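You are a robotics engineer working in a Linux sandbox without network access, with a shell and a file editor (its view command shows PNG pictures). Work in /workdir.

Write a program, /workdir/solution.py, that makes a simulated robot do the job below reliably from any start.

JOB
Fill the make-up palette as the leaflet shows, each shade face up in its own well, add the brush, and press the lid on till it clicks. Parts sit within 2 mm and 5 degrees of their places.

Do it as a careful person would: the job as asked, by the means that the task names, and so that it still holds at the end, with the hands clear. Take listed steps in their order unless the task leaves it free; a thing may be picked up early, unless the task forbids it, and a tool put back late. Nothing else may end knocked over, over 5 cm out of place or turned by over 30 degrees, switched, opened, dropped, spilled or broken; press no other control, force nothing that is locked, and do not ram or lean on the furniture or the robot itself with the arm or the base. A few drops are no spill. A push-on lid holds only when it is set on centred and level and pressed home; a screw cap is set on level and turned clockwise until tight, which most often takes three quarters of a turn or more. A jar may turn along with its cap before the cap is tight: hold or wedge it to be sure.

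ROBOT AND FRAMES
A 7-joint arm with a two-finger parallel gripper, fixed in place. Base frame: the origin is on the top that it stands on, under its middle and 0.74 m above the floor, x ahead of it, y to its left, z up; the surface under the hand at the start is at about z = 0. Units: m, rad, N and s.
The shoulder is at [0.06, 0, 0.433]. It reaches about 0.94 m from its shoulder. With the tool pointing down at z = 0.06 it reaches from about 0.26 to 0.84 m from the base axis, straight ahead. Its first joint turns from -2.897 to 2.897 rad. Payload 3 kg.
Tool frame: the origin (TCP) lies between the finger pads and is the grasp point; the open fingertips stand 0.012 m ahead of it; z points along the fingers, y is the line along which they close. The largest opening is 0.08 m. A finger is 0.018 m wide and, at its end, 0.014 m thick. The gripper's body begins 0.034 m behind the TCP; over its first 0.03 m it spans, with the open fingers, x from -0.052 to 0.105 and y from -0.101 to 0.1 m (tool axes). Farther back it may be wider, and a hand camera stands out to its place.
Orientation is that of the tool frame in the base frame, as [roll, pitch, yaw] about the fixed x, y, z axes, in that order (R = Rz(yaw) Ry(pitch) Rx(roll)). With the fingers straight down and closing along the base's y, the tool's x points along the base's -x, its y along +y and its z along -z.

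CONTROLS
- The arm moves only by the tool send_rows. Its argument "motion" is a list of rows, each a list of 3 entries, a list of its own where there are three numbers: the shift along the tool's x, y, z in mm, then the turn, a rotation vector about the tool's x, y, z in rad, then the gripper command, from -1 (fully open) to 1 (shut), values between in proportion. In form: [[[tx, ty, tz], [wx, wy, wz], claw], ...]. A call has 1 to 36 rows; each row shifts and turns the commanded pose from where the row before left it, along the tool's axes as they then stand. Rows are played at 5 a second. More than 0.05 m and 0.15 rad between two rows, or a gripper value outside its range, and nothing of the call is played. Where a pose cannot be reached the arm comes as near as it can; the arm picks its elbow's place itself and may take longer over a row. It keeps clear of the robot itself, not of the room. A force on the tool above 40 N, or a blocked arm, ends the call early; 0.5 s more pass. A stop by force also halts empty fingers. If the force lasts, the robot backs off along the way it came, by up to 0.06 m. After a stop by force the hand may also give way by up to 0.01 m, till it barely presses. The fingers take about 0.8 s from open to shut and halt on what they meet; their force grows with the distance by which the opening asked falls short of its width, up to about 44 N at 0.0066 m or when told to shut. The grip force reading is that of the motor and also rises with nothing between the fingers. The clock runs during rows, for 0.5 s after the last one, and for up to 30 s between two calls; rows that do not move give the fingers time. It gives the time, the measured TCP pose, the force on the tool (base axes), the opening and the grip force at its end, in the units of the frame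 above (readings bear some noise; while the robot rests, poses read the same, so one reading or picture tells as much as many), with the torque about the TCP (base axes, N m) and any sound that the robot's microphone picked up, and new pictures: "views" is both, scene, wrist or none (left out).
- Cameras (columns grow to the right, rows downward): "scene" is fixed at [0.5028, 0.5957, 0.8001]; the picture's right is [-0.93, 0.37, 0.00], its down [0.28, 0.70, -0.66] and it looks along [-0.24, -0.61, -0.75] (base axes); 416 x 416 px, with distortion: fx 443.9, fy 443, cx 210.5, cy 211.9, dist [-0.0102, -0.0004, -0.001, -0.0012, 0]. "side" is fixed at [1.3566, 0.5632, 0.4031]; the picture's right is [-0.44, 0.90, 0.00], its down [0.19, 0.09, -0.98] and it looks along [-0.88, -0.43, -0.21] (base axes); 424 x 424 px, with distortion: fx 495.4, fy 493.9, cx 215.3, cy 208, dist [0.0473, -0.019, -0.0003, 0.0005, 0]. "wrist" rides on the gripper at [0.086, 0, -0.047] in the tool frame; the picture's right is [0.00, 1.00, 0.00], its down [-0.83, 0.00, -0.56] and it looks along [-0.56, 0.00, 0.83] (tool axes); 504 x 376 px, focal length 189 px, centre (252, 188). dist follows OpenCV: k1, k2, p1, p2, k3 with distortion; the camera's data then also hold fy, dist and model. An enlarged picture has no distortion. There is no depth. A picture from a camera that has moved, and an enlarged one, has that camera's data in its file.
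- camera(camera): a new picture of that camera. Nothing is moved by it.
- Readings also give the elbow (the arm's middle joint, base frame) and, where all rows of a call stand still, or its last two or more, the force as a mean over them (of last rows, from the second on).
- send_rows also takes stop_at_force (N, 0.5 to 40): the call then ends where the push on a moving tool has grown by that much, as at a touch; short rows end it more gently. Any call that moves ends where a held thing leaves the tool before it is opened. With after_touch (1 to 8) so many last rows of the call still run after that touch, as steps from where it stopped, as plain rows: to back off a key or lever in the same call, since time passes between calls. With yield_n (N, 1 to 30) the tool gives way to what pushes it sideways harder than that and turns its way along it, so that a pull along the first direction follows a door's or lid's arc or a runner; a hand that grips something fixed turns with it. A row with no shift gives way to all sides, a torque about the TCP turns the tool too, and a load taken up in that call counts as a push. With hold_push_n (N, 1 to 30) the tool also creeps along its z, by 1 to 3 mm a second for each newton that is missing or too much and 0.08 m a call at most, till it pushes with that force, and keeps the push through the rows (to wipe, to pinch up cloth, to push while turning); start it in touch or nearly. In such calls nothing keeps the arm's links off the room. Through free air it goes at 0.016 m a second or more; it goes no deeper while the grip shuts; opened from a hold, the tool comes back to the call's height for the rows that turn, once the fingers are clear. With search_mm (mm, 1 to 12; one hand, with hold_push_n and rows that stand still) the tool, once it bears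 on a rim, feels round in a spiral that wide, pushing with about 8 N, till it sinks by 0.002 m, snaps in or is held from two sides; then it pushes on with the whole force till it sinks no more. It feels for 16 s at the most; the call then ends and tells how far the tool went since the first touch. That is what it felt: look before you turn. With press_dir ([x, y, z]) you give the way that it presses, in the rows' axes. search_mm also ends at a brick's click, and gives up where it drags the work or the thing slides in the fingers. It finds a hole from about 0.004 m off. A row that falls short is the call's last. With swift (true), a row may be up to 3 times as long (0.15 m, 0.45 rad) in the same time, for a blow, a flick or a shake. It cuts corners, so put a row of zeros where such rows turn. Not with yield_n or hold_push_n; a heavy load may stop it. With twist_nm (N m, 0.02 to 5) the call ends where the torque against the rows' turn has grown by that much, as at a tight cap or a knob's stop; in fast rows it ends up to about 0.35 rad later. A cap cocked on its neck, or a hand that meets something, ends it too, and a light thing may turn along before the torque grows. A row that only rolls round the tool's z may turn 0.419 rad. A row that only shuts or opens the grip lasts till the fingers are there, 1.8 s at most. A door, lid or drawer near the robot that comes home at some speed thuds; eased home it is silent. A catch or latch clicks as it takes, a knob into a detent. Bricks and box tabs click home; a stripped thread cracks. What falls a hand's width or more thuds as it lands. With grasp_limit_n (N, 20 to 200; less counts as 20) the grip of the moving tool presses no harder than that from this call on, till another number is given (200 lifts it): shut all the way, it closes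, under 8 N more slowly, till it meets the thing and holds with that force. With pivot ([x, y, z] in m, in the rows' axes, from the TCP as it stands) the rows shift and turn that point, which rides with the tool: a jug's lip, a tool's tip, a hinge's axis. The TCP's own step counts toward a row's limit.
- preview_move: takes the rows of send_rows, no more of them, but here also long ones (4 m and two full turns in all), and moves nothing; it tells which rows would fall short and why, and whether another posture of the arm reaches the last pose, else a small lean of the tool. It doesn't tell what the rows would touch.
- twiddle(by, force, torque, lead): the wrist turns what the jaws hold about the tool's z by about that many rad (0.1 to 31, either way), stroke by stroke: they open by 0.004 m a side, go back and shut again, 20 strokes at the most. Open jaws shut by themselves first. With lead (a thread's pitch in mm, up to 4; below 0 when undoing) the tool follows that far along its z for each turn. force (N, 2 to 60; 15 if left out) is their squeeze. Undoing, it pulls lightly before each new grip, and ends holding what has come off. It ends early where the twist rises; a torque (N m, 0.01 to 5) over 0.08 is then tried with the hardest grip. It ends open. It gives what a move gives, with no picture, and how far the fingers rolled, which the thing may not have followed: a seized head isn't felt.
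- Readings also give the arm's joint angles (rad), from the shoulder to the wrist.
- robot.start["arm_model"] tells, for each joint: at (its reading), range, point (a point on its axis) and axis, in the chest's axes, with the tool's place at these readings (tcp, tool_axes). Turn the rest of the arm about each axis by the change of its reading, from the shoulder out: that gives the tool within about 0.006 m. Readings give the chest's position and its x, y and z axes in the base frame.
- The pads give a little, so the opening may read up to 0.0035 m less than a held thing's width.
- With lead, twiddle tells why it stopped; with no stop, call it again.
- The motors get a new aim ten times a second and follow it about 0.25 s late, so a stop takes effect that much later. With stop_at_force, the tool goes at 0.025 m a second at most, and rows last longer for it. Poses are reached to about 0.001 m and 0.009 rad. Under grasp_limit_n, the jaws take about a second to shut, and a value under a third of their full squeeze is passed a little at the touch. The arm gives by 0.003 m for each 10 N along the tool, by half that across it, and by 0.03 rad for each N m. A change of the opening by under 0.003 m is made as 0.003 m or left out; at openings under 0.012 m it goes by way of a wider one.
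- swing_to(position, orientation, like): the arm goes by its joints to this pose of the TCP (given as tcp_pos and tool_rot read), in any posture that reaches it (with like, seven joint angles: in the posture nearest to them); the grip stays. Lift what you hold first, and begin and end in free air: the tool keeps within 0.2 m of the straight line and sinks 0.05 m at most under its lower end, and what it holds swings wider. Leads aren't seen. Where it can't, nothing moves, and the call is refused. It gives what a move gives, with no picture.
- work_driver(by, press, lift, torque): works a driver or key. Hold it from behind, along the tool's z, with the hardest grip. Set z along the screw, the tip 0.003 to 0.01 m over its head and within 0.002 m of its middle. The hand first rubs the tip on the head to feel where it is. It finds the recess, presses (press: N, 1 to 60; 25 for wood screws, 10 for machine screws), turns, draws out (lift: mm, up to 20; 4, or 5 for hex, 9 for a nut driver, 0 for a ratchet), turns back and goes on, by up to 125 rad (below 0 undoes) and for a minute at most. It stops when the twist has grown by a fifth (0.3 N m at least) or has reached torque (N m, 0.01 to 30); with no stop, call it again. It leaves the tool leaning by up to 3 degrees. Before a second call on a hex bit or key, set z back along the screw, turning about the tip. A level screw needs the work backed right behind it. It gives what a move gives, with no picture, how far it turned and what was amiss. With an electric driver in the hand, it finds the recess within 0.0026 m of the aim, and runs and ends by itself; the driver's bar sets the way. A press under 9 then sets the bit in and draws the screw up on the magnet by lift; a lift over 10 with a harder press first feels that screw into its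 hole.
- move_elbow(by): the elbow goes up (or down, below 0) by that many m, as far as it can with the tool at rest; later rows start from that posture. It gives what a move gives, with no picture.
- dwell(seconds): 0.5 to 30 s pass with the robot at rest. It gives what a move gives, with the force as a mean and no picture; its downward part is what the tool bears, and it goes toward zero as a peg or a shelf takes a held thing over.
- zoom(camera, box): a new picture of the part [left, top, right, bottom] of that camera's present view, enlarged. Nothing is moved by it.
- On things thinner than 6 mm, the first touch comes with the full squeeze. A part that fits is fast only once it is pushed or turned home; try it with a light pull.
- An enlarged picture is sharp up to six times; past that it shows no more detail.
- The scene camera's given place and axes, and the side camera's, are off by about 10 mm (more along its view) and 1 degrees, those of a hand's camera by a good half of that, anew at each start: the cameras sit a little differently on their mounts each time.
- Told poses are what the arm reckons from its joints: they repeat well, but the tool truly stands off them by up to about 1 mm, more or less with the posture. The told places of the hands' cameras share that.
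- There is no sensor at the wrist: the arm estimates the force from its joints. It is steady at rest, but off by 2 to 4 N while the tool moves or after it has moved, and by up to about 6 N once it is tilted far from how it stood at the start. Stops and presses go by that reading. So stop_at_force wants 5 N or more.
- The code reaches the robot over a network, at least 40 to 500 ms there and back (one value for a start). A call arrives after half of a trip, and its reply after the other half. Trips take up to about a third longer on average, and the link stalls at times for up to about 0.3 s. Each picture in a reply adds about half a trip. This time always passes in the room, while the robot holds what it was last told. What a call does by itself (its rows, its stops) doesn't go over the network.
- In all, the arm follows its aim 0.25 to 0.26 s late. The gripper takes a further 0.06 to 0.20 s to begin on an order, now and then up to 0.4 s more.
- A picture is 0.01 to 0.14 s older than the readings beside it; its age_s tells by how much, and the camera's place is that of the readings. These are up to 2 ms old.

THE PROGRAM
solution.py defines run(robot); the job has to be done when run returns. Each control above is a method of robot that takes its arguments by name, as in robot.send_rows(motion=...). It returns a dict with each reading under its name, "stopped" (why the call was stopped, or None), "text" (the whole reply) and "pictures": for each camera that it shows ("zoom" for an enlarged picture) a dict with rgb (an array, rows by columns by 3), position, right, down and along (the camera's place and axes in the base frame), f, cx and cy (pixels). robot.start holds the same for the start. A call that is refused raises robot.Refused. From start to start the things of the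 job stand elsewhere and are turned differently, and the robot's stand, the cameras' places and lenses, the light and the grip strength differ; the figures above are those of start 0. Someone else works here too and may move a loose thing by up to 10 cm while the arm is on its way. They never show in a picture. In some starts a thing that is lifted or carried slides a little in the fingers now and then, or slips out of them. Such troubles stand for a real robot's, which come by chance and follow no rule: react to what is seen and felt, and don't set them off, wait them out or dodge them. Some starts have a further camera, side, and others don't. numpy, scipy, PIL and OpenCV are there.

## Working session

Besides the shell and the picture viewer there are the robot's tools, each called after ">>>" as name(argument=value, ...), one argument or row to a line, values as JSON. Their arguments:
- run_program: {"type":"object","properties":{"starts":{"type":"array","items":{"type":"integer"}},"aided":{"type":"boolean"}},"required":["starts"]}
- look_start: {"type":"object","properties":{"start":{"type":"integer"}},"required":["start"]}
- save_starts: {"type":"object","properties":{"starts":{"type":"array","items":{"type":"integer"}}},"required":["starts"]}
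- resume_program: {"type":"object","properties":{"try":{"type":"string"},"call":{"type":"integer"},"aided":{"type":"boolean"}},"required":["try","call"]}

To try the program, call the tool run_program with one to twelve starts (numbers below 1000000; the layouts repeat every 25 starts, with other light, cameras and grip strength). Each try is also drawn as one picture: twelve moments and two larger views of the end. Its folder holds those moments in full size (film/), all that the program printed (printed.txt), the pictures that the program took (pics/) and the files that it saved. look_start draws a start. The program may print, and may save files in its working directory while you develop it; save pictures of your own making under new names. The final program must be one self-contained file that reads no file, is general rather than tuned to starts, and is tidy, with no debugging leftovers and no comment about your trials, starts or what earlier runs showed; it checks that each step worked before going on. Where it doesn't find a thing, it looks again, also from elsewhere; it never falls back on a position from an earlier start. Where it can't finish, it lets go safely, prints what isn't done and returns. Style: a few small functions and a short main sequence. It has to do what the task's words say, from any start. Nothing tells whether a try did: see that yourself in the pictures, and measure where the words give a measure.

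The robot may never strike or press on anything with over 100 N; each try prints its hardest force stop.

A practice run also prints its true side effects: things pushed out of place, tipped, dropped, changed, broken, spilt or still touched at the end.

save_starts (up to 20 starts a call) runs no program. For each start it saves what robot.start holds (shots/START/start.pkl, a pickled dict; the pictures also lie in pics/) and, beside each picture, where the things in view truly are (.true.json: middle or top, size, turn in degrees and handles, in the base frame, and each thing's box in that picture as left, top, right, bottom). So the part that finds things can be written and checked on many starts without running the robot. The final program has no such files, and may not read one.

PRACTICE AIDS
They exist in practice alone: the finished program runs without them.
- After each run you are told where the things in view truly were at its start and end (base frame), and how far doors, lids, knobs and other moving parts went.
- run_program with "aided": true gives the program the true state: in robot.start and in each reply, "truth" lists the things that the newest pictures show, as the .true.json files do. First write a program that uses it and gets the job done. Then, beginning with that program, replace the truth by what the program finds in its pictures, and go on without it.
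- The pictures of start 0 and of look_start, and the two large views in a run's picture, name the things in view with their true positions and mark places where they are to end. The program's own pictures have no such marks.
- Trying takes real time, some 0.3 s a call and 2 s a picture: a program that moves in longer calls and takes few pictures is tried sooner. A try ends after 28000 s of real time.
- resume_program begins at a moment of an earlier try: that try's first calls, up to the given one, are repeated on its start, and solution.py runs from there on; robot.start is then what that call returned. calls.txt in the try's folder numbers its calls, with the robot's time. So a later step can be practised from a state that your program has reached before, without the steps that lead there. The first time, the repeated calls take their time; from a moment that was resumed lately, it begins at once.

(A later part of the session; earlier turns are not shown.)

```bash
cd /workdir && cat src/a_core.py src/d_room.py
```

```text
"""Fills the make-up palette as its leaflet shows, adds the brush and presses the lid on.

Places are given in the case's frame: origin on the table under the middle of the case,
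x toward the brush slot, y toward the leaflet, z up. Units are m and rad.
"""
from contextlib import suppress
from copy import copy
from dataclasses import dataclass, field
from functools import cache
from itertools import product

import cv2
import numpy as np
from scipy.ndimage import map_coordinates, maximum_filter
from scipy.optimize import least_squares
from scipy.spatial.transform import Rotation

AHEAD, LEFT, UP = np.eye(3)

# The work place.
BOARD = (-0.365, 0.365, -0.130, 0.210)
BOARD_TOP, CASE_TOP = 0.018, 0.032
CASE = (-0.117, 0.117, -0.074, 0.074)

# The leaflet's steps in their order, each with the middle of its well.
PLAN = {
    "white": (-0.085, 0.044), "gold": (-0.041, 0.044), "orange": (0.003, 0.044),
    "pink": (-0.085, 0.0), "purple": (-0.041, 0.0), "brown": (0.003, 0.0),
    "teal": (-0.085, -0.044), "blue": (-0.041, -0.044), "black": (0.003, -0.044),
    "berry": (0.055, 0.033), "peach": (0.055, -0.033), "brush": (0.097, 0.0),
}
BLUSHERS = ("berry", "peach")
WELL_RADIUS, SQUARE_WELL, SLOT = 0.01535, 0.02347, (0.0066, 0.0569)

# The robot, in its base frame, and its hand, in the tool frame.
SHOULDER = np.array([0.06, 0.0, 0.433])
FINGERTIP = 0.012


class Trouble(Exception):
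    """A step did not work; the text says why."""


# ---------------------------------------------------------------- geometry

def turn(vector):
    return Rotation.from_rotvec(vector).as_matrix()


def turn_between(start, end):
    """The rotation vector, in the axes of start, that leads to end."""
    return Rotation.from_matrix(start.T @ end).as_rotvec()


def unit(v):
    return v / (np.linalg.norm(v, axis=-1, keepdims=True) + 1e-12)


def tipping(a, b):
    """The shortest rotation vector that takes direction a to direction b."""
    axis = np.cross(a, b)
    if np.linalg.norm(axis) < 1e-9:
        axis = np.array([1e-9, 0.0, 0.0])
    return np.arctan2(np.linalg.norm(axis), a @ b) * axis / np.linalg.norm(axis)


def wrap(angle, middle=0.0, period=2 * np.pi):
    return middle + (angle - middle + period / 2) % period - period / 2


def angle(a, b):
    return np.arccos(np.clip(a @ b, -1, 1))


def heading(v):
    return np.arctan2(v[1], v[0])


def tool_axes(yaw, pitch=0.0, roll=0.0):
    """Fingers down and the camera looking toward yaw; a positive pitch raises the camera."""
    return turn(yaw * UP) @ np.diag([-1.0, 1, -1]) @ turn([0, pitch, 0]) @ turn([roll, 0, 0])


@dataclass
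class Pose:
    p: np.ndarray
    R: np.ndarray = field(default_factory=lambda: np.eye(3))

    def __call__(self, points):
        return np.asarray(points) @ self.R.T + self.p

    def __mul__(self, other):
        if isinstance(other, Solid):
            return Solid(self * other.pose, other.half, other.round)
        return Pose(self(other.p), self.R @ other.R)

    @property
    def inverse(self):
        return Pose(-self.R.T @ self.p, self.R.T)

    @property
    def tilt(self):
        return np.arccos(np.clip(self.R[2, 2], -1, 1))

    def moved(self, shift, spin=(0.0, 0.0, 0.0)):
        return Pose(self.p + shift, turn(spin) @ self.R)


@dataclass
class Solid:
    """A box, or a cylinder about its z, with these half sizes."""
    pose: Pose
    half: np.ndarray
    round: bool = False

    def distance(self, points):
        x, y, z = np.abs((points - self.pose.p) @ self.pose.R).T
        if self.round:
            x, y = np.hypot(x, y), 0 * y
        q = np.array([x - self.half[0], y - self.half[1], z - self.half[2]])
        return np.sqrt(np.square(np.maximum(q, 0)).sum(0)) + np.minimum(q.max(0), 0)

    def reach(self, direction):
        """How far it reaches in a direction."""
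        own = np.abs(direction @ self.pose.R) * self.half
        return self.pose.p @ direction + own[2] + (np.hypot(*own[:2]) if self.round else own[:2].sum())

    def hides(self, points, eye):
        start = self.pose.inverse(eye)
        ray = self.pose.inverse(points) - start + 1e-12
        a, b = (-self.half - start) / ray, (self.half - start) / ray
        enters, leaves = np.minimum(a, b).max(-1), np.maximum(a, b).min(-1)
        return (enters > 0) & (enters < np.minimum(leaves, 1))


def box(x, y, z):
    """The solid that spans these ranges."""
    ranges = np.sort([x, y, z])
    return Solid(Pose(ranges.mean(1)), np.ptp(ranges, axis=1) / 2)


def disc(radius, half_height):
    return Solid(Pose(np.zeros(3)), np.array([radius, radius, half_height]), round=True)


def ring(radius, z=0.0, count=48):
    """Points of a circle and their outward directions."""
    a = np.linspace(0, 2 * np.pi, count, endpoint=False)
    out = np.c_[np.cos(a), np.sin(a), 0 * a]
    return out * radius + z * UP, out


def frame(half_x, half_y, z=0.0, gap=0.003, trim=0.002):
    """Points along the sides of a rectangle and their outward directions."""
    points, out = [], []
    for (across, along), axis, sign in product([(half_x, half_y)], (0, 1), (-1, 1)):
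        if axis:
            across, along = along, across
        t = np.linspace(trim - along, along - trim, max(int(2 * along / gap), 4))
        side = np.zeros((len(t), 3))
        side[:, axis], side[:, 1 - axis], side[:, 2] = sign * across, t, z
        points.append(side)
        out.append(np.tile(sign * np.eye(3)[axis], (len(t), 1)))
    return np.vstack(points), np.vstack(out)


def block(x, y, z, gap=1.0):
    """A grid of points that fills the box with these ranges."""
    ticks = [np.linspace(*r, int(abs(r[1] - r[0]) / gap) + 2) for r in (x, y, z)]
    return np.stack(np.meshgrid(*ticks), -1).reshape(-1, 3)


# ---------------------------------------------------------------- pictures

class Picture:
    """A picture with the pose of its camera (right, down, along)."""

    def __init__(self, data, camera):
        self.rgb, self.camera = data["rgb"], camera
        self.f, self.centre = data["f"], np.array([data["cx"], data["cy"]]) - 0.5
        self.size = np.array(self.rgb.shape[1::-1])
        self.smooth = cv2.GaussianBlur(self.rgb.astype(np.float32), (0, 0), 0.8)
        self.in_the_way = []

    def project(self, points, camera=None):
        q = (camera or self.camera).inverse(points)
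        return self.f * q[..., :2] / np.maximum(q[..., 2:], 1e-3) + self.centre

    def on_plane(self, pixels, z):
        rays = np.insert((np.asarray(pixels) - self.centre) / self.f, 2, 1.0, axis=-1)
        rays = rays @ self.camera.R.T
        return self.camera.p + rays * (z - self.camera.p[2]) / rays[..., 2:]

    def shows(self, points, margin=3):
        pixels = self.project(points)
        seen = np.all((pixels > margin) & (pixels < self.size - 1 - margin), axis=-1)
        for solid in self.in_the_way:
            seen &= ~solid.hides(points, self.camera.p)
        return seen

    def colours(self, pixels):
        at = [pixels[..., 1], pixels[..., 0]]
        return np.stack([map_coordinates(self.smooth[..., k], at, order=1, mode="nearest")
                         for k in range(self.smooth.shape[2])], -1)

    def behind(self, *solids):
        """The same picture with more things in the way."""
        other = copy(self)
        other.in_the_way = [*self.in_the_way, *solids]
        return other

    def weighed(self, known, seen, spread):
        """Weighs a point as known, to within spread, against the point as seen, with little sense of depth."""
        ray, prior = unit(known - self.camera.p), np.diag(np.square(spread))
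        noise = 0.0002 ** 2 * np.eye(3) + 0.002 ** 2 * np.outer(ray, ray)
        return known + prior @ np.linalg.solve(prior + noise, seen - known)

    def seen_from(self, frame):
        """The same picture with its camera given in another frame."""
        other = copy(self)
        other.camera = frame.inverse * self.camera
        other.in_the_way = [frame.inverse * solid for solid in self.in_the_way]
        return other

    def yellowness(self):
        """The same picture with one channel in which gold stands out."""
        other = copy(self)
        other.smooth = np.maximum(20 + 100 * np.log((self.smooth[..., 1:2] + 8) / (self.smooth[..., 2:] + 8)), 0)
        return other

    def from_above(self, area, z, step):
        """The plane at height z as a map (columns along x, rows along y), and what is in view."""
        x, y = np.meshgrid(np.arange(*area[:2], step), np.arange(*area[2:], step))
        points = np.dstack([x, y, 0 * x + z])
        pixels = self.project(points).astype(np.float32)
        flat = cv2.remap(self.smooth, pixels, None, cv2.INTER_LINEAR, borderMode=cv2.BORDER_REPLICATE)
        return flat.reshape(*x.shape, -1), self.shows(points)


def told_camera(data):
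    axes = np.c_[data["right"], data["down"], data["along"]]
    return Pose(np.array(data["position"], float), Rotation.from_matrix(axes).as_matrix())


def told_tool(reply):
    return Pose(np.array(reply["tcp_pos"]), Rotation.from_euler("xyz", reply["tool_rot"]).as_matrix())


# ---------------------------------------------------------------- the arm

def rows_along(poses, claw):
    return [[list(a.R.T @ (b.p - a.p) * 1000), list(turn_between(a.R, b.R)), float(claw)]
            for a, b in zip(poses, poses[1:])]


def straight(a, b, step=0.04, step_turn=0.13):
    """The poses after a on the straight way to b."""
    spin = turn_between(a.R, b.R)
    count = int(max(np.linalg.norm(b.p - a.p) / step, np.linalg.norm(spin) / step_turn)) + 1
    return [Pose(a.p + (b.p - a.p) * t, a.R @ turn(spin * t)) for t in np.arange(1, count + 1) / count]


def through(corners, step):
    """The poses after the first corner on the way through the others."""
    return [pose for a, b in zip(corners, corners[1:]) if np.any(a.p != b.p) for pose in straight(a, b, step)]


def to_polar(pose):
    """Bearing, radius, height, yaw and lean of a tool pose as seen from the shoulder."""
    offset = pose.p - SHOULDER
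    R = turn(-heading(offset) * UP) @ pose.R
    lean = tipping(-UP, R[:, 2])
    yaw = wrap(heading(-(turn(-lean) @ R)[:, 0]), np.pi / 4)
    return np.array([heading(offset), np.hypot(*offset[:2]), pose.p[2], yaw, *lean[:2]])


def from_polar(values):
    bearing, radius, z, yaw, *lean = values
    swing = turn(bearing * UP)
    return Pose(swing @ [radius, 0, z] + [SHOULDER[0], 0, 0], swing @ turn([*lean, 0]) @ tool_axes(yaw))


class Arm:
    """The robot, moved and asked for pictures in the case's frame."""

    def __init__(self, robot):
        self.robot, self.reply, self.claw = robot, robot.start, -1.0
        self.base, self.heard = Pose(np.zeros(3)), ""
        self.lens = robot.start["pictures"]["wrist"]
        self.told_mount = told_tool(robot.start).inverse * told_camera(self.lens)
        self.mount_error = Pose(np.zeros(3))
        self.commanded = told_tool(robot.start)

    @property
    def pose(self):
        return self.base * told_tool(self.reply)

    @property
    def mount(self):
        return self.told_mount * self.mount_error

    @property
    def opening(self):
        return self.reply["opening"]

    def send(self, rows, **options):
        """Plays the rows and notes what was heard; returns why they were stopped, or None."""
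        for first in range(0, len(rows), 36):
            self.reply = self.robot.send_rows(motion=rows[first:first + 36], **options)
            self.heard += str(self.reply.get("heard", ""))
            log_reply(self.reply)
            if self.reply["stopped"]:
                break
        return self.reply["stopped"]

    def follow(self, poses, **options):
        """Moves through the poses. Rows start from the commanded pose, which the arm reaches only roughly."""
        stopped = self.send(rows_along([self.base * self.commanded, *poses], self.claw), **options)
        self.commanded = self.base.inverse * poses[-1]
        self.catch_up(bool(stopped))
        return stopped

    def catch_up(self, fully=True):
        """Draws the commanded pose toward the measured one; all the way if they are far apart."""
        measured = told_tool(self.reply)
        shift, spin = measured.p - self.commanded.p, self.commanded.R @ turn_between(self.commanded.R, measured.R)
        share = 1.0 if fully or np.linalg.norm(shift) + 0.05 * np.linalg.norm(spin) > 0.002 else 0.25
        self.commanded = self.commanded.moved(share * shift, share * spin)

    def go(self, goal, step=0.03, **options):
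        return self.follow(straight(self.pose, goal, step), **options)

    def set_jaws(self, opening, **options):
        self.claw = float(np.clip(1 - opening / 0.04, -1, 1))
        self.follow([self.base * self.commanded] * 2, **options)

    def press_down(self, force):
        self.follow([self.base * self.commanded] * 8, hold_push_n=force, press_dir=list(-self.pose.R[2]))
        self.catch_up()

    @property
    def twisted(self):
        """Whether the elbow has swung far to the side or the wrist has flipped over."""
        return abs(self.reply["joint angles"][2]) > 0.8 or abs(self.reply["joint angles"][4]) > 1.5

    def untwist(self):
        """Swings the arm back to its upright posture, with the tool where it is."""
        bearing, _, _, yaw, *_ = to_polar(told_tool(self.reply))
        log('   untwist', np.array(self.reply["joint angles"]), self.reply["t"])
        with suppress(self.robot.Refused):
            self.reply = self.robot.swing_to(position=list(self.reply["tcp_pos"]), orientation=list(self.reply["tool_rot"]),
                                             like=[bearing, 0.0, 0.0, 2.5, 0.0, 0.6, -yaw])
        self.catch_up()
        log('        ->', np.array(self.reply["joint angles"]), self.reply["t"], self.reply["stopped"])

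    def route(self, goal, height):
        """The poses of a way to goal that swings round the robot at that height or above."""
        ends = [to_polar(self.base.inverse * pose) for pose in (self.pose, goal)]
        raised = [np.array(end) for end in ends]
        if np.linalg.norm(goal.p - self.pose.p) + 0.1 * abs(ends[0][3] - ends[1][3]) > 0.03:
            for values in raised:
                nearest = 0.33 + 0.2 * max(-values[5], 0)
                values[1:3] = np.clip(values[1], nearest, 0.72), max(values[2], height)
        stops, poses = [ends[0], *raised, ends[1]], []
        for a, b in zip(stops, stops[1:]):
            d = np.abs(b - a)
            shift = np.linalg.norm([d[0] * max(a[1], b[1]), d[1], d[2]])
            spin = np.hypot(abs((b - a)[[0, 3]].sum()), np.hypot(*d[4:]) + d[0] * np.hypot(*a[4:]))
            count = int(np.ceil(max(shift / 0.04, spin / 0.115) - 1e-6))
            poses += [self.base * from_polar(a + (b - a) * (k + 1) / count) for k in range(count)]
        return poses or [goal]

    def can_follow(self, poses):
        stride = len(poses) // 34 + 1
        kept = poses[::-1][::stride][::-1]
        reply = self.robot.preview_move(motion=rows_along([self.pose, *kept], self.claw))
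        log_preview(reply)
        return "fall short" not in reply["text"]

    def picture(self, at=None, zoom=1.0):
        """A picture by the hand's camera, enlarged round the point at."""
        if at is None:
            data = self.robot.camera(camera="wrist")["pictures"]["wrist"]
        else:
            whole = Picture(self.lens, self.pose * self.mount)
            half = whole.size / zoom / 2
            middle = np.clip(whole.project(at), half, whole.size - half)
            box = [float(v) for v in (*(middle - half), *(middle + half))]
            data = self.robot.zoom(camera="wrist", box=box)["pictures"]["zoom"]
        return Picture(data, self.base * told_camera(data) * self.mount_error)


# ---------------------------------------------------------------- moving clear of things

FIXTURES = [
    box((-2, 2), (-2, 2), (-1, 0)),
    box(BOARD[:2], BOARD[2:], (0, BOARD_TOP)),
    box(CASE[:2], CASE[2:], (0, CASE_TOP)),
    box((-0.0705, 0.0705), (-0.0815, 0.0815), (0, 0.026)),
    box((-0.1245, 0.1245), (-0.045, 0.045), (0, 0.026)),
    box((-0.039, -0.031), (0.126, 0.153), (0, 0.026)),
    box((0.031, 0.039), (0.126, 0.153), (0, 0.026)),
]
LEAFLET = Pose(np.array([0, 0.226, 0]), turn([0.95, 0, 0])) * box((-0.3, 0.26), (0, 0.335), (-0.1, 0))
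WALL, SHELF = box((-2, 2), (0.41, 1), (0, 2)), box((-2, 2), (0.18, 1), (0.62, 2))
CLUTTER = [box((-1, -0.435), (-0.16, 0.1), (0, 0.03)), box((-1, -0.48), (-0.16, 0.1), (0, 0.07))]
ROBOT = [box((-0.23, 0.15), (-0.132, 0.218), (0.067, 0.103)), Pose(np.array([0.06, 0, 0.35])) * disc(0.1, 0.25),
         disc(0.12, 0.065)]

# The hand's body, its camera and its flange, with a margin, and sections of a finger (z, half width, thickness).
CAMERA_PROFILE = ((0.04, -0.064), (0.056, -0.058), (0.073, -0.052), (0.084, -0.044), (0.095, -0.0365),
                  (0.101, -0.046), (0.1065, -0.056), (0.09, -0.073))
FINGER = ((FINGERTIP, 0.009, 0.014), (0.003, 0.009, 0.0145), (-0.005, 0.0105, 0.0155), (-0.013, 0.0105, 0.021),
          (-0.021, 0.0105, 0.026), (-0.028, 0.0105, 0.026))
HAND_BODY = np.vstack([
    block((-0.021, 0.021), (-0.103, 0.103), (-0.0325, -0.0325), 0.015),
    block((-0.033, 0.033), (-0.103, 0.103), (-0.1, -0.055), 0.024),
    block((-0.0535, -0.04), (-0.02, 0.02), (-0.098, -0.056), 0.021),
    *[block((x, x), (-0.02, 0.02), (z, z), 0.021) for x, z in CAMERA_PROFILE],
    *[ring(0.053, z, 16)[0] for z in (-0.11, -0.15, -0.2)],
])


def backed(tool, distance):
    return tool.moved(-distance * tool.R[:, 2])


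def raised(tool, height):
    return tool.moved(height * UP)


def fingers(opening, margin=0.0):
    """The pads and the links behind them, in the tool frame."""
    return [box((-wide - margin, wide + margin), (side * (opening / 2 - margin), side * (opening / 2 + thick + margin)),
                (back, front + margin))
            for side in (-1, 1) for wide, thick, back, front in ((0.009, 0.014, -0.006, FINGERTIP),
                                                                 (0.011, 0.026, -0.034, -0.006))]


def points_of(solids, gap):
    points = []
    for solid in solids:
        grid = block(*np.c_[-solid.half, solid.half], gap)
        if solid.round:
            grid[:, :2] /= np.maximum(np.hypot(*grid.T[:2]) / solid.half[0], 1)[:, None]
        points.append(solid.pose(grid))
    return np.vstack(points)


@cache
def hand_points(opening):
    sections = [block((-wide, wide), (side * opening / 2, side * (opening / 2 + thick)), (z, z), 0.003 if z > 0.01 else 0.008)
                for side in (-1, 1) for z, wide, thick in FINGER]
    return np.unique(np.vstack([*sections, HAND_BODY]), axis=0)


class Room:
    """The arm, the parts that are known and what else stands in the way."""

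    def __init__(self, robot):
        self.arm, self.parts, self.case_colour = Arm(robot), [], None
        self.held = None  # the part in the hand, with its pose in the tool frame
        self.failed = []  # tool poses that did not work
        self.case_shift = Pose(np.zeros(3))  # the case has some play between its guides

    def named(self, name):
        return next((part for part in self.parts if part.name == name), None)

    def solids(self, without=None):
        return [*FIXTURES, LEAFLET, WALL, *CLUTTER, *[self.arm.base * solid for solid in ROBOT],
                *[solid for part in self.parts if part is not without for solid in part.solids]]

    def screens(self):
        """The fixed things that may hide a part."""
        return [Pose(-0.003 * UP) * FIXTURES[1], LEAFLET, *[self.arm.base * solid for solid in ROBOT]]

    def wrist(self, tool):
        """About where the arm's last bend lies."""
        along = tool.R[:, 2]
        top = tool.p - 0.207 * along
        toward_elbow = (self.arm.base(SHOULDER) - top) / 2 + 0.25 * UP
        return top + 0.088 * unit(toward_elbow - toward_elbow @ along * along)

    def strain(self, tool):
        """How awkward a pose is for the arm, from 0 to infinite."""
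        shoulder, wrist = self.arm.base(SHOULDER), self.wrist(tool)
        outward = tool.p - 0.207 * tool.R[:, 2] - shoulder
        near, far = np.hypot(*outward[:2]), np.linalg.norm(wrist - shoulder)
        twist = abs(wrap(heading(tool.R[:, 1]) - heading(outward) - 0.75 * np.pi))
        if near < 0.185 or not 0.17 < far < 0.71 or twist > 2.7 or wrist[2] < 0.12:
            return np.inf
        excess = np.maximum([0.27 - near, 0.205 - near, 0.245 - far, far - 0.66, twist - 1.8, twist], 0)
        return excess @ [4, 30, 15, 6, 0.3, 0.01]

    def clearance(self, tool, points, solids, enough=-np.inf):
        """How far these points of the tool and the wrist stay from the solids, up to 0.02 m."""
        points, wrist = tool(points), self.wrist(tool)
        least = min(solid.distance(wrist) for solid in (LEAFLET, WALL, SHELF)) - 0.1
        for solid in solids:
            if least > enough and np.abs(tool.p - solid.pose.p).max() < 0.2 + 2 * solid.half.max():
                least = min(least, solid.distance(points).min())
        return min(least, 0.02)

    def moving_points(self):
        """Points of the hand and of what it holds, in the tool frame."""
        held = [points_of(self.held.solids, 0.015)] if self.held else []
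        return np.vstack([hand_points(self.arm.opening), *held])

    def clear_route(self, goal, onward):
        """The poses of a low way to goal that the arm can take and go on from, or None."""
        points, solids = self.moving_points(), self.solids()
        start, end = (self.clearance(pose, points, solids) for pose in (self.arm.pose, goal))
        for height in (0.08, 0.11, 0.17, 0.24, 0.32) if end > 0.001 else ():
            route = self.arm.route(goal, height)
            if all(self.clearance(pose, points, solids) > min(start, end, 0.018) - 0.003 for pose in route):
                return route if self.arm.can_follow([*route, *onward]) else None
        log('      no clear route', start, end)
        return None

    def travel(self, goals, onward=()):
        """Goes to the first of the goals that the arm can reach; tells whether there was one."""
        for goal in goals[:12]:
            route = self.clear_route(goal, onward)
            log('   visit', goal.p, 'ok' if route else 'no')
            if route:
                stopped = self.arm.follow(route)
                log('      q', np.array(self.arm.reply["joint angles"]))
                if stopped:
                    raise Trouble(f"the arm was stopped on its way ({stopped})")
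                return True
        return False

    def untwist(self):
        """Takes the hand to free air and brings the arm back to its upright posture."""
        bearing, _, _, yaw, *_ = to_polar(self.arm.base.inverse * self.arm.pose)
        if not self.travel([self.arm.base * from_polar([bearing, 0.36, z, yaw, 0, 0]) for z in (0.22, 0.3)]):
            self.arm.go(raised(self.arm.pose, max(0.2 - self.arm.pose.p[2], 0)))
        self.arm.untwist()

    def visit(self, goals, onward=()):
        """Travels to one of the goals, from an upright posture if need be."""
        if self.arm.twisted and not self.held:
            self.untwist()
        if self.travel(goals, onward):
            return True
        if self.arm.twisted:
            self.untwist()
            return self.travel(goals, onward)
        return False

    def farther_out(self, tool, distance):
        """The pose that much farther from the robot, whose stand overhangs the board."""
        return tool.moved(distance * unit((tool.p - self.arm.base.p) * [1, 1, 0]))

    def withdraw(self):
        """Draws the hand up and back by the way that is clearest."""
        start, points, solids, ways = self.arm.pose, self.moving_points(), self.solids(), []
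        for rise, out in ((0.025, 0), (0.008, 0), (0.055, 0), (0, 0), (0.016, 0.02)):
            corners = [start, raised(start, rise), self.farther_out(raised(start, rise), out)]
            ways.append(through([*corners, backed(corners[-1], 0.055 - rise)], 0.009))
        self.arm.follow(min(ways, key=lambda way: round(sum(
            max(0.002 - self.clearance(pose, points, solids), 0) for pose in way[1:]), 3)))

    def picture(self, at, span):
        """A picture of about that height round a point, knowing what the hand and the robot hide."""
        arm = self.arm
        zoom = arm.lens["rgb"].shape[0] / arm.lens["f"] * np.linalg.norm(at - arm.pose(arm.mount.p)) / span
        picture = arm.picture(at, np.clip(zoom, 1, 6))
        picture.in_the_way = [arm.pose * solid for solid in fingers(arm.opening, 0.002)] + self.screens()
        return picture

    def look(self, at, distance, span, cost):
        """A picture of a point from where cost, a function of the direction to the camera, is least."""
        arm, views = self.arm, []
        points, solids, around = hand_points(arm.opening), self.solids(), at + ring(0.02, count=12)[0]
        screens = [*self.screens(), Pose(-0.003 * UP) * FIXTURES[2]]
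        for yaw, pitch in product(np.radians(range(0, 360, 20)), (-0.4, -0.2, 0.0, 0.3, 0.55)):
            axes = tool_axes(yaw, pitch)
            tool = Pose(at - axes @ arm.mount(distance * UP), axes)
            eye = tool(arm.mount.p)
            price = 3 * self.strain(tool) + cost(unit(eye - at)) + 0.06 * np.linalg.norm(turn_between(arm.pose.R, axes))
            if price < np.inf and self.clearance(tool, points, solids) > 0.015:
                hidden = np.any([solid.hides(around, eye) for solid in screens], axis=0).mean()
                views.append((price + 3 * hidden, tool))
        if not self.visit([tool for _, tool in sorted(views, key=lambda view: view[0])]):
            raise Trouble("the camera could not be brought to a view")
        return self.picture(at, span)


def from_overhead(direction):
    return angle(direction, UP)
```

```bash
cd /workdir && cat src/g_plan.py src/z_main.py src/dev.py
```

```text
# ---------------------------------------------------------------- choosing how to grip
# A hold is the pose of a part in the tool frame.

PAD = box((-0.009, 0.009), (-1, 1), (-0.006, FINGERTIP))
RELEASE = 0.005  # how much wider than a part the fingers open to leave it in its well


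def cheapest(*options):
    return min(options, key=lambda option: option[0])


def free_height(kind, hold):
    """How far the fingertips stay above the bottom of the part that they hold."""
    side = kind.width(hold) / 2 + 0.014
    return hold.inverse(block((-0.009, 0.009), (-side, side), (FINGERTIP, FINGERTIP)))[:, 2].min() + kind.half[2]


def slant(hold):
    """The angle between the fingers and the way into the well."""
    return angle(hold.R[:, 2], -UP)


def fits_in(kind, hold):
    """Whether a part can go into its place in this hold."""
    square_on = kind.width(hold) < 2.2 * kind.half[1] and abs(hold.p[0]) < 0.018
    return square_on and slant(hold) < 0.55 and free_height(kind, hold) > 0.0018


def side_holds(kind):
    """The holds in which the pads cover enough of a part's sides, each with a cost."""
    height = np.linspace(-1, 1, 49)[:, None] * kind.half[2] * UP
    pitches = np.radians(range(-180, 180, 5) if kind in (PAN, BLUSHER) else range(-20, 45, 10))
    for (degrees, shift), pitch, aside, depth in product(kind.grips, pitches, (0, -0.004, 0.004, -0.007, 0.007),
                                                         (-0.001, 0.0, 0.001, 0.002, 0.003, 0.0045, 0.006, 0.008)):
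        axes = tool_axes(np.radians(degrees), pitch).T
        hold = Pose(np.array([aside, 0, FINGERTIP - depth]) - axes @ (shift * AHEAD), axes)
        cover = 2 * kind.half[2] * np.mean(PAD.distance(hold(height + shift * AHEAD)) < 0)
        flat_sides = kind in (BLUSHER, BRUSH) and degrees % 90 == 0
        well_inside = abs(aside) < 0.005 and depth > 0.005 * np.sin(pitch) ** 4 - 0.0011
        if cover >= kind.bite and (flat_sides or well_inside):
            cost = 120 * max(kind.bite + 0.0015 - cover, 0) + 10 * abs(shift) + 10 * abs(aside)
            if fits_in(kind, hold):
                yield cost + 0.3 * slant(hold) + 150 * max(0.005 - free_height(kind, hold), 0), hold
            else:
                yield cost + 1 + 30 * (0.008 - depth) + 20 * (kind.width(hold) - 2 * kind.half[1]), hold


@cache
def grips(kind):
    """All ways to take a part, the cheapest first: cost, opening, and the hold before and after closing."""
    found = [(cost + extra, min(kind.width(hold) + spare, 0.08), hold, hold)
             for cost, hold in side_holds(kind) for spare, extra in ((0.014, 0.0), (0.007, 0.15), (0.004, 0.6))]
    if kind in (PAN, BLUSHER):  # With no room for the hand right over it, one finger pushes it along as the jaws shut.
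        found += [(cost + 1.5, opening + 0.016, hold.moved(side * 0.012 * LEFT), hold)
                  for cost, opening, _, hold in found if opening == kind.width(hold) + 0.014 < 0.064 for side in (-1, 1)]
    if kind is PAN:  # On its edge and with no room for a finger at its side, it is taken flat between the pads.
        for side in (-1, 1):
            hold = Pose(0.016 * UP, turn(side * np.pi / 2 * AHEAD))
            found.append((3.0, 0.026, hold, hold))
    if kind is BRUSH:  # With no room for the hand across it, it is taken askew and swings round as the jaws shut.
        for yaw, skew, shift, pitch in product((0, np.pi), np.linspace(-1.1, 1.1, 12), np.linspace(-0.04, 0.032, 7), (0, 0.25)):
            centre = (0.009 + 0.005 * pitch) * UP - 0.012 * pitch * AHEAD
            askew, hold = (Pose(centre, tool_axes(yaw + a, pitch).T) * Pose(-shift * AHEAD) for a in (skew, 0))
            opening = (0.02 + (0.018 + 0.012 * pitch) * abs(np.sin(skew))) / np.cos(skew)
            found.append((2 + 0.5 * abs(skew) + 5 * abs(shift) + pitch, min(round(opening, 3), 0.08), askew, hold))
    return sorted(found, key=lambda grip: grip[0])


def best_tool(room, targets, hold, opening, solids, limit=np.inf, approach=backed):
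    """The cheapest pose of the tool, with its cost, that has a part in this hold at one of the targets."""
    options, best, points, back = [], (limit, None), hand_points(opening), hold.inverse
    for cost, target in targets:
        tool = target * back
        if tool.R[2, 2] < -0.55 and abs(tool.R[2, 1]) < 0.5:
            again = sum(np.linalg.norm(other.p - tool.p) < 0.01 and np.trace(other.R.T @ tool.R) > 2.85
                        for other in room.failed)
            options.append((cost + room.strain(tool) + 0.2 * angle(tool.R[:, 2], -UP) + abs(tool.R[2, 1]) + 2 * again, tool))
    for cost, tool in sorted(options, key=lambda option: option[0]):
        if cost >= best[0]:
            break
        gap = room.clearance(tool, points, solids, 0.0005)
        above = gap > 0.0005 and min(room.clearance(approach(tool, d), points, solids) for d in (0.025, 0.055))
        if above > 0.002:
            best = cheapest(best, (cost + 100 * max(0.004 - gap, 0) + 100 * max(0.006 - above, 0), tool))
    return best if best[1] else (np.inf, None)


@cache
def symmetries(kind):
    return [turn(np.radians(degrees) * UP) for degrees in kind.turns]


def alike(kind, pose):
    """The poses that a part cannot be told from, as targets."""
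    return [(0.0, Pose(pose.p, pose.R @ axes)) for axes in symmetries(kind)]


def way_in(room, part, hold):
    """Cost and pose of the tool that holds a part as deep in its place as the fingers allow."""
    kind, goal = part.kind, part.goal
    if part.name is None or not fits_in(kind, hold):
        return np.inf, None
    floor = BLUSHER.seat + BLUSHER.half[2] + 0.001 if kind is BRUSH else CASE_TOP
    lowest = max(floor + 0.001 - free_height(kind, hold) + kind.half[2], kind.seat)
    targets = alike(kind, goal.moved((lowest - kind.seat) * UP))
    return best_tool(room, targets, hold, kind.width(hold) + RELEASE, room.solids(part), approach=raised)


def way_to_push(room, start):
    """Cost and pose of the shut hand that has the front edge of its fingertips at start, to push along its x."""
    holds = [Pose(np.array([-0.009 * np.cos(yaw), 0, FINGERTIP]), tool_axes(yaw, lean * np.cos(yaw)).T)
             for yaw in (0, np.pi) for lean in (0, 0.25, 0.5)]
    return cheapest(*[best_tool(room, [(0.0, start)], hold, 0.0, room.solids(), approach=raised) for hold in holds])


def free_spots(room, part):
    """A few points on the board, well within reach, with much room around them."""
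    spots = block((-0.32, 0.32), (-0.09, 0.17), (0.024, 0.024), 0.02)
    space = np.min([solid.distance(spots) for solid in room.solids(part)[2:]], axis=0)
    radius = np.linalg.norm((spots - room.arm.base(SHOULDER))[:, :2], axis=1)
    merit, chosen = np.minimum(space, 0.04 + part.kind.span) - 0.5 * np.maximum(np.abs(radius - 0.46) - 0.08, 0), []
    for _ in range(3):
        chosen.append(spots[merit.argmax()])
        merit[np.linalg.norm(spots - chosen[-1], axis=1) < 0.06] = -1
    return chosen


def landing_cost(kind, tilt):
    """How far from done a part is that is let go on the board at this tilt."""
    if tilt < (0.9 if kind is PAN else 0.4):
        return 1 + 0.6 * tilt
    if kind in (PAN, BLUSHER) and abs(tilt - np.pi / 2) < 0.28:
        return 2.5 + abs(tilt - np.pi / 2)
    return 5.0 if tilt > 3 else np.inf


def way_down(room, part, hold, spots, limit=np.inf):
    """Cost and pose of the tool that sets a part on the board, so that it will lie nearer to face up."""
    kind, targets = part.kind, []
    for pitch in np.radians((-28, -25, -20, -10, 0, 10, 20, 30, 40, 45, 50, 55)):
        lying_so = Pose(np.zeros(3), tool_axes(0, pitch) @ hold.R)
        cost, height = landing_cost(kind, lying_so.tilt), BOARD_TOP + kind.rise(lying_so.R)
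        if cost < limit:
            targets += [(cost, Pose(np.array([*spot[:2], height]), yaw @ lying_so.R))
                        for yaw in symmetries(PAN)[::3] for spot in spots]
    return best_tool(room, targets, hold, kind.width(hold) + 0.012, room.solids(part), limit, raised)


def plan_grip(room, part):
    """The tool's pose, the opening and the hold with which a part is best taken."""
    kind, solids, spots, best = part.kind, room.solids(), free_spots(room, part), (np.inf, None)
    for cost, opening, before, hold in grips(kind):
        if cost + (not fits_in(kind, hold)) >= best[0]:
            continue
        taking, tool = best_tool(room, alike(kind, part.pose), before, opening, solids, best[0] - cost)
        if tool and kind is BRUSH and before is not hold:
            swept = [pose(block((-0.056, 0.056), (0, 0), (0, 0), 0.008)) for pose in straight(before, hold, 0.01)]
            tool = room.clearance(tool, np.vstack(swept), room.solids(part)) > 0.005 and tool
        if tool:
            onward = way_in(room, part, hold)[0]
            if onward == np.inf:
                onward = fits_in(kind, hold) + way_down(room, part, hold, spots, best[0] - cost - taking)[0]
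            best = cheapest(best, (cost + taking + onward, (tool, opening, hold)))
    if best[1] is None:
        raise Trouble("no grip is free")
    log('  plan', part.name, 'cost', best[0], 'slant', np.degrees(slant(best[1][2])), 'hold', best[1][2].p * 1e3,
        'lean', np.degrees(angle(best[1][0].R[:, 2], -UP)), 'open', best[1][1], 'free', free_height(kind, best[1][2]) * 1e3)
    return best[1]


# ---------------------------------------------------------------- the job

def locate(room, name):
    """The part of that name or, while there is none, one of its kind that lies with its face hidden."""
    kind = next(kind for kind in KINDS if name in kind.shades)
    return room.named(name) or next((part for part in room.parts if part.kind is kind and not part.name), None)


def is_done(room, name):
    return bool(room.named(name) and room.named(name).placed)


def recover(room, failures):
    """Looks for a part that has left the fingers; sets down one that has failed to go in twice."""
    held = room.held
    if held and not still_held(room):
        lost = room.arm.pose(held.pose.p)
        let_go(room, 0.03)
        search_around(room, held.kind, lost)
    elif held and failures % 2 == 0:
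        set_down(room)


def place(room, name):
    """Brings one part into its place, with a new grip where the first one will not do."""
    failures = 0
    for _ in range(16):
        log_state(room, name)
        if not (room.held or locate(room, name)):
            search_everywhere(room)
            if not locate(room, name):
                raise Trouble(f"the {name} was not found")
        try:
            if not room.held:
                take(room, locate(room, name))
            if room.held.name == name and way_in(room, room.held, room.held.pose)[1]:
                put_in(room)
                return
            set_down(room)
        except Trouble as why:
            print(f"{name}: {why}")
            log('TROUBLE', name, why)
            failures += 1
            with suppress(Trouble):
                recover(room, failures)
        if is_done(room, name):
            return
    raise Trouble(f"the {name} could not be placed")


def check_palette(room):
    """Looks over the filled palette and puts right what no longer sits in its well."""
    picture = room.look(CASE_TOP * UP, 0.22, 0.27, lambda direction: abs(from_overhead(direction) - 0.3))
    room.case_shift = seen_case(room, picture)
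    for name in PLAN:
        try:
            confirm(room, room.named(name), picture)
        except Trouble:
            place(room, name)


def clear_hands(room):
    """Leaves what is still held on what lies below it and takes the hand away."""
    if room.held:
        room.arm.go(raised(room.arm.pose, -0.3), 0.005, stop_at_force=TOUCH)
        let_go(room, room.arm.opening + 0.012)
    room.arm.go(raised(room.arm.pose, 0.08))


def run(robot):
    room = Room(robot)
    try:
        find_case(room)
        log_state(room, 'search')
        search_everywhere(room)
        for name in PLAN:
            place(room, name)
        log_state(room, 'check')
        check_palette(room)
        place(room, "lid")
    except Trouble as why:
        print(f"Stopped, because {why}.")
    clear_hands(room)
    left = [name for name in (*PLAN, "lid") if not is_done(room, name)]
    print(f"Not done: {', '.join(left)}." if left else "The palette is filled and its lid has clicked on.")
import pickle as _pk, time as _time
_LOG = open('log.txt', 'w')
def log(*a):
    print(*[np.round(v, 4).tolist() if isinstance(v, (np.ndarray, float, np.floating)) else v for v in a], file=_LOG, flush=True)
_n = [0]
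TAG = ['']
TRUTH = {}
_pic = Arm.picture
def _picture(self, at=None, zoom=1.0):
    p = _pic(self, at, zoom)
    _n[0] += 1
    p.id = _n[0]
    _pk.dump(dict(rgb=p.rgb, f=p.f, cx=p.centre[0] + .5, cy=p.centre[1] + .5, cam=(p.camera.p, p.camera.R), base=(self.base.p, self.base.R),
                  tool=(self.pose.p, self.pose.R), mount=(self.mount.p, self.mount.R), opening=self.opening, at=at, tag=TAG[0],
                  truth=self.reply.get('truth'), joints=self.reply['joint angles']), open(f'p{_n[0]:03d}.pkl', 'wb'))
    log(f'  [pic {_n[0]}]', TAG[0], 't', self.reply['t'], 'cpu', round(_time.process_time(), 1))
    return p
Arm.picture = _picture

CALLS = [0]
class _Counted:
    def __init__(self, robot): self._r = robot; self.start = robot.start; self.Refused = robot.Refused
    def __getattr__(self, k):
        f = getattr(self._r, k)
        def g(**kw):
            CALLS[0] += 1
            return f(**kw)
        return g
_init = Arm.__init__
def _arm_init(self, robot): _init(self, _Counted(robot))
Arm.__init__ = _arm_init
_P = lambda pose: (pose.p, pose.R)
_part = lambda q: q and (KINDS.index(q.kind), _P(q.pose), q.name, q.placed)
def log_state(room, name):
    TAG[0] = name
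    log('==', name, room.held and room.held.name, 'call', CALLS[0])
    arm = room.arm
    _pk.dump(dict(parts=[_part(q) for q in room.parts], held=_part(room.held), colour=room.case_colour, shift=_P(room.case_shift),
                  failed=[_P(f) for f in room.failed], base=_P(arm.base), error=_P(arm.mount_error), told=_P(arm.told_mount), commanded=_P(arm.commanded),
                  claw=arm.claw, lens={k: v for k, v in arm.lens.items()} , reply={k: v for k, v in arm.reply.items() if k != 'pictures'}), open(f's{CALLS[0]:03d}.pkl', 'wb'))
def resume(robot, run, call):
    s = _pk.load(open(f'/workdir/runs/{run}/s{call:03d}.pkl', 'rb'))
    class Proxy:
        start = {**s['reply'], 'pictures': {'wrist': s['lens']}}
        def __getattr__(self, k): return getattr(robot, k)
    room = Room(Proxy()); arm = room.arm
    part = lambda q: q and Part(KINDS[q[0]], Pose(*q[1]), q[2], q[3])
    room.parts, room.held, room.case_colour, room.case_shift = [part(q) for q in s['parts']], part(s['held']), s['colour'], Pose(*s['shift'])
    arm.base, arm.mount_error, arm.told_mount, arm.commanded, arm.claw = Pose(*s['base']), Pose(*s['error']), Pose(*s['told']), Pose(*s['commanded']), s['claw']
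    CALLS[0] = call
    return room


def log_reply(r):
    extra = [l for l in r["text"].split("\n") if "leant" in l or "short" in l or "touch" in l]
    if r["stopped"] or r.get("heard") or extra: log('      !', r["stopped"], r.get("heard"), extra)
def log_preview(r):
    if "fall short" in r["text"]: log('      preview', r["text"].replace("\n", " | ")[:420])
```

```bash
cd /workdir && cat src/h_steps.py
```

```text
# ---------------------------------------------------------------- taking and placing

TOUCH = 7  # N


def forget(room, part):
    room.parts = [other for other in room.parts if other is not part]


def look_again(room, part):
    """Finds a part anew that is not where or as it was thought to be."""
    forget(room, part)
    find_at(room, part.kind, part.pose.p)
    search_around(room, part.kind, part.pose.p)


def seen_from_hand(room, part):
    """The pose of a part as it looks from where the hand is, or None if it is not there as known."""
    kind = part.kind
    picture, step = kind.shown_in(room.picture(part.pose.p, kind.span + 0.05)), max(kind.span / 200, 0.0007)
    _, rough = best_matches([picture], kind.outline, [part.pose], 0.012, step)[0]
    spread = [0.003, 0.003, 1e-6, 1e-6, 1e-6, 1e-6 if kind is PAN else 0.05]
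    pose, support = fit([picture.behind(WELL_RIMS)], kind.outline, rough, spread, step * CLOSING_IN)
    log('   pregrasp', (pose.p - part.pose.p) * 1e3, turn_between(part.pose.R, pose.R), support)
    return pose if support > 0.3 and np.linalg.norm(pose.p - part.pose.p) < 0.005 else None


def approach(room, part):
    """Brings the open hand near to the best grip that the arm can reach, and gives that grip."""
    for _ in range(8):
        tool, opening, hold = plan_grip(room, part)
        room.arm.set_jaws(opening)
        if room.visit([backed(tool, 0.055)], onward=[tool]):
            return tool, opening, hold
        room.failed.append(tool)
    raise Trouble("it is out of reach")


def take(room, part):
    """Grips a part and lifts it clear."""
    arm, kind = room.arm, part.kind
    tool, opening, hold = approach(room, part)
    pose = seen_from_hand(room, part)
    if not pose:
        look_again(room, part)
        raise Trouble("it was no longer where it had been seen")
    tool = pose * (part.pose.inverse * tool)
    arm.go(backed(tool, 0.015), 0.01, stop_at_force=12) or arm.go(tool, 0.004, stop_at_force=TOUCH)
    log('   at grip', arm.pose.inverse(tool.p) * 1e3, turn_between(arm.pose.R, tool.R), np.array(arm.reply["contact_force"]))
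    if np.linalg.norm(arm.pose.p - tool.p) > 0.002:
        room.failed.append(tool)
        arm.go(backed(arm.pose, 0.055))
        look_again(room, part)
        raise Trouble("the hand met something on its way down")
    arm.set_jaws(0.0, grasp_limit_n=200 if kind is LID else 28)
    hold = Pose(arm.pose.inverse(tool(hold.p)) * [1, 0, 1], hold.R)
    log('   shut', arm.opening, arm.reply["gripper_force"], kind.width(hold), np.array(arm.reply["contact_force"]), arm.pose.inverse(tool.p) * 1e3)
    forget(room, part)
    room.held = Part(kind, hold, part.name)
    if not -0.006 < arm.opening - kind.width(hold) < 0.002:
        room.failed.append(tool)
        let_go(room, opening)
        look_again(room, part)
        raise Trouble("the fingers did not close on it as they should")
    room.withdraw()


def let_go(room, opening):
    """Opens the fingers and draws the hand back."""
    room.arm.set_jaws(min(opening, 0.08))
    log('   opened', room.arm.opening, np.array(room.arm.reply["contact_force"]))
    room.held = None
    room.withdraw()


def still_held(room):
    return room.arm.opening > room.held.kind.width(room.held.pose) - 0.007


def look_in_hand(room, picture):
    """Measures how the held part sits in the fingers now."""
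    held, kind = room.held, room.held.kind
    if not still_held(room):
        raise Trouble("it slipped out of the fingers")
    picture, step = picture.behind(WELL_RIMS).seen_from(room.arm.pose), max(kind.span / 200, 0.0006)
    guesses = [held.pose.moved(sag * UP, tip * LEFT) for sag in (-0.002, 0.0, 0.003, 0.006) for tip in np.linspace(-0.6, 0.6, 13)]
    slipped = [pose for _, pose in best_matches([kind.shown_in(picture)], kind.outline, guesses, 0.012, step, count=3)]
    spread = [0.002, 1e-6 if kind is LID else 0.002, 0.002] + [0.05] * 3
    fits = [fit([kind.shown_in(picture)], kind.outline, Pose(pose.p * [1, 0, 1], pose.R), spread, step * CLOSING_IN)
            for pose in (held.pose, *slipped)]
    pose, support = max([(fits[0][0], fits[0][1] + 0.08), *fits[1:]], key=lambda found: found[1])
    log('   in hand', (pose.p - held.pose.p) * 1e3, np.degrees(tipping(held.pose.R[:, 2], pose.R[:, 2])), support, [round(f[1], 2) for f in fits])
    if support < 0.35:
        return
    if kind is PAN:
        pose = Pose(pose.p, turn(tipping(held.pose.R[:, 2], pose.R[:, 2]) * LEFT) @ held.pose.R)
        if held.name == "white" and 0.3 < visible_end(picture, pose) < 0.8 and shows_bottom(picture, pose):
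            pose, held.name = turned_over(pose), None
    slide = np.linalg.norm(picture.weighed(held.pose.p, pose.p, [0.0005] * 3) - held.pose.p)
    held.pose = Pose(picture.weighed(held.pose.p, pose.p, 0.0003 + slide * np.array([0.5, 0.5, 1])), pose.R)
    log('      hold', held.pose.p * 1e3, 'slide', slide * 1e3)


def seen_case(room, picture):
    """The small shift by which the case appears to stand off its place."""
    top, held = Pose(CASE_TOP * UP), [room.arm.pose * room.held.solids[0]] if room.held else []
    picture = picture.behind(*held, *[Pose(-0.001 * UP) * part.solids[0] for part in room.parts])
    outline = case_outline([part.name for part in room.parts if part.placed])
    pose, support = fit([picture], outline, room.case_shift * top, [0.002] * 3 + [1e-6, 1e-6, 0.01], 0.0008 * CLOSING_IN)
    log('   wells', (pose.p - top.p) * 1e3, turn_between(top.R, pose.R), support)
    return (pose * top.inverse).moved((CASE_TOP - pose.p[2]) * UP) if support > 0.45 else room.case_shift


def hover(room, plan):
    """Brings the held part over where plan would have it, and gives the tool's pose that sets it there."""
    points, solids = room.moving_points(), room.solids()
    for _ in range(6):
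        _, tool = plan()
        if not tool:
            break
        over = max((room.farther_out(raised(tool, 0.03), out) for out in (0, 0.01, 0.02)),
                   key=lambda pose: min(room.clearance(pose, points, solids), 0.008))
        if room.visit([over], onward=[tool]):
            return tool
        room.failed.append(tool)
    raise Trouble("there was no way to its place")


def sink(arm, goal):
    """Goes down to the height of goal and then across to it; tells whether something was met."""
    beside = Pose(np.array([*arm.pose.p[:2], goal.p[2]]), goal.R)
    return arm.follow(through([arm.pose, beside, goal], 0.008), stop_at_force=12)


def set_down(room):
    """Sets the held part on a free spot of the board and looks how it has come to lie."""
    arm, held = room.arm, room.held
    look_in_hand(room, room.picture(arm.pose(held.pose.p), held.kind.span + 0.03))
    tool = hover(room, lambda: way_down(room, held, held.pose, free_spots(room, held)))
    sink(arm, raised(tool, 0.006)) or arm.go(raised(tool, -0.0007), 0.002, stop_at_force=TOUCH)
    log('   down', (arm.pose.p - tool.p) * 1e3, np.degrees((tool * held.pose).tilt), np.array(arm.reply["contact_force"]))
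    left = Part(held.kind, arm.pose * held.pose)
    let_go(room, held.kind.width(held.pose) + 0.012)
    look_again(room, left)


def aim(room):
    """Holds the part over its place, looks at both and gives the tool's pose that sets it in."""
    arm, held = room.arm, room.held
    for _ in range(3):
        tool = hover(room, lambda: way_in(room, held, held.pose))
        target = tool * held.pose
        picture = room.picture((arm.pose(held.pose.p) + target.p) / 2, held.kind.span + 0.05)
        room.case_shift = seen_case(room, picture)
        look_in_hand(room, picture)
        aimed = target * held.pose.inverse
        if held.name and np.linalg.norm(aimed.p - tool.p) < 0.003 and angle(aimed.R[:, 2], tool.R[:, 2]) < 0.05:
            return room.case_shift * aimed.moved(max(tool.p[2] - aimed.p[2], 0) * UP)
    raise Trouble("it does not keep still in the fingers")


def lower(room, tool):
    """Lowers the held part into its place, ever more slowly."""
    arm, held = room.arm, room.held
    depth = CASE_TOP - (tool(held.pose.p)[2] - held.kind.rise(np.eye(3)))
    (sink(arm, raised(tool, depth + 0.011)) or arm.go(raised(tool, depth + 0.003), 0.004, stop_at_force=12)
     or arm.go(tool, 0.0015, stop_at_force=TOUCH))
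    log('   in', (arm.pose.p - tool.p) * 1e3, np.array(arm.reply["contact_force"]), 'depth', depth * 1e3)
    if depth > 0:
        look_in_hand(room, room.picture(held.goal.p, held.kind.span + 0.04))
    lowered = arm.pose * held.pose
    if lowered.tilt > 0.09:  # One side has caught on the rim, so the part lies farther that way than was thought.
        held.pose = arm.pose.inverse * lowered.moved(-0.0008 * unit(lowered.R[:, 2] * [1, 1, 0]))
    if lowered.tilt > 0.09 or arm.pose.p[2] - tool.p[2] > max(depth - 0.001, 0.002):
        room.withdraw()
        raise Trouble("it did not go into its place")


def is_seated(room, part):
    """Whether a part's pose is that of its place, face up."""
    goal = room.case_shift * part.goal
    off = np.abs(part.pose.p - goal.p)
    askew = min(np.linalg.norm(turn_between(goal.R, pose.R)) for _, pose in alike(part.kind, part.pose))
    if part.kind is BRUSH:
        askew = angle(goal.R[:, 0], part.pose.R[:, 0])
    if part.kind is PAN:
        askew = part.pose.tilt
    log('   seated', part.name, (part.pose.p - goal.p) * 1e3, np.degrees(askew))
    return bool(part.name) and np.hypot(*off[:2]) < 0.002 and off[2] < 0.002 and askew < max(0.0026 / part.kind.span, 0.04)


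def confirm(room, part, picture):
    """Checks in a picture, and from closer by if that leaves doubt, that a part sits in its place."""
    kind, goal, picture = part.kind, room.case_shift * part.goal, picture.behind(WELL_RIMS)
    forget(room, part)
    pose, support = fit([kind.shown_in(picture)], kind.outline, goal, [0.001] * 3 + [0.03] * 3,
                        max(kind.span / 200, 0.0008) * CLOSING_IN)
    part.pose = Pose(picture.weighed(goal.p, pose.p, [0.001] * 3), pose.R)
    log('   confirm', support)
    if support > 0.5 and shade(room, kind, picture, part.pose) == part.name and is_seated(room, part):
        room.parts.append(part)
    else:
        look_again(room, Part(kind, part.goal))
    found = room.named(part.name)
    if not (found and is_seated(room, found)):
        raise Trouble("it does not sit in its place")
    found.pose, found.placed = found.goal, True


def press_home(room):
    """Presses on the held lid, harder if need be, till it clicks."""
    room.arm.press_down(7)
    for force in (14, 22, 30):
        room.arm.press_down(force)
        log('   pressed', force, room.arm.pose.p * 1e3, np.array(room.arm.reply["contact_force"]), room.arm.heard)
        if any(sound in room.arm.heard for sound in ("snap", "click")):
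            return
    room.withdraw()
    raise Trouble("it did not click")


def brush_offset(picture, goal):
    """How far along its slot the brush lies off its place, going by its ferrule; None if that is not there."""
    offsets = np.arange(-0.025, 0.025, 0.0001)
    patch = block(FERRULE, (-0.002, 0.002), (0.005, 0.005), 0.0005)
    gold = np.array([picture.colours(picture.project(goal(patch + offset * AHEAD))).mean() for offset in offsets])
    log('   ferrule', offsets[gold.argmax()] * 1e3, gold.max(), gold.min())
    return offsets[gold.argmax()] if np.ptp(gold) > 35 else None


def tuck_in(room, brush):
    """Pushes the brush along its slot with the shut fingers while one of its ends lies on the rim."""
    arm = room.arm
    for _ in range(4):
        picture = room.look(brush.goal.p - 0.015 * AHEAD, 0.17, 0.17, from_overhead)
        room.case_shift = seen_case(room, picture)
        goal = room.case_shift * brush.goal
        offset = brush_offset(picture.yellowness(), goal)
        if offset is None or abs(offset) < 0.0014:
            return
        inward = -np.sign(offset) * goal.R[:, 0]
        push = (abs(offset) + 0.005) * inward
        start = Pose(goal.p - BRUSH.half[0] * inward - push, turn(heading(inward) * UP))
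        arm.set_jaws(0.0)
        tool = hover(room, lambda: way_to_push(room, start))
        sink(arm, raised(tool, 0.008)) or arm.go(tool, 0.002, stop_at_force=TOUCH)
        arm.go(tool.moved(push), 0.002, stop_at_force=TOUCH)
        log('   pushed', (arm.pose.p - tool.p) * 1e3)
        room.withdraw()
    raise Trouble("one of its ends stays on the rim")


def put_in(room):
    """Sets the held part into its place, lets go and checks how it sits."""
    held, tool = room.held, aim(room)
    room.arm.heard = ""
    lower(room, tool)
    if held.kind is LID:
        press_home(room)
    let_go(room, held.kind.width(held.pose) + RELEASE)
    if held.kind is BRUSH:
        tuck_in(room, held)
    confirm(room, held, room.picture(held.goal.p, max(held.kind.span + 0.02, 0.11)))
```

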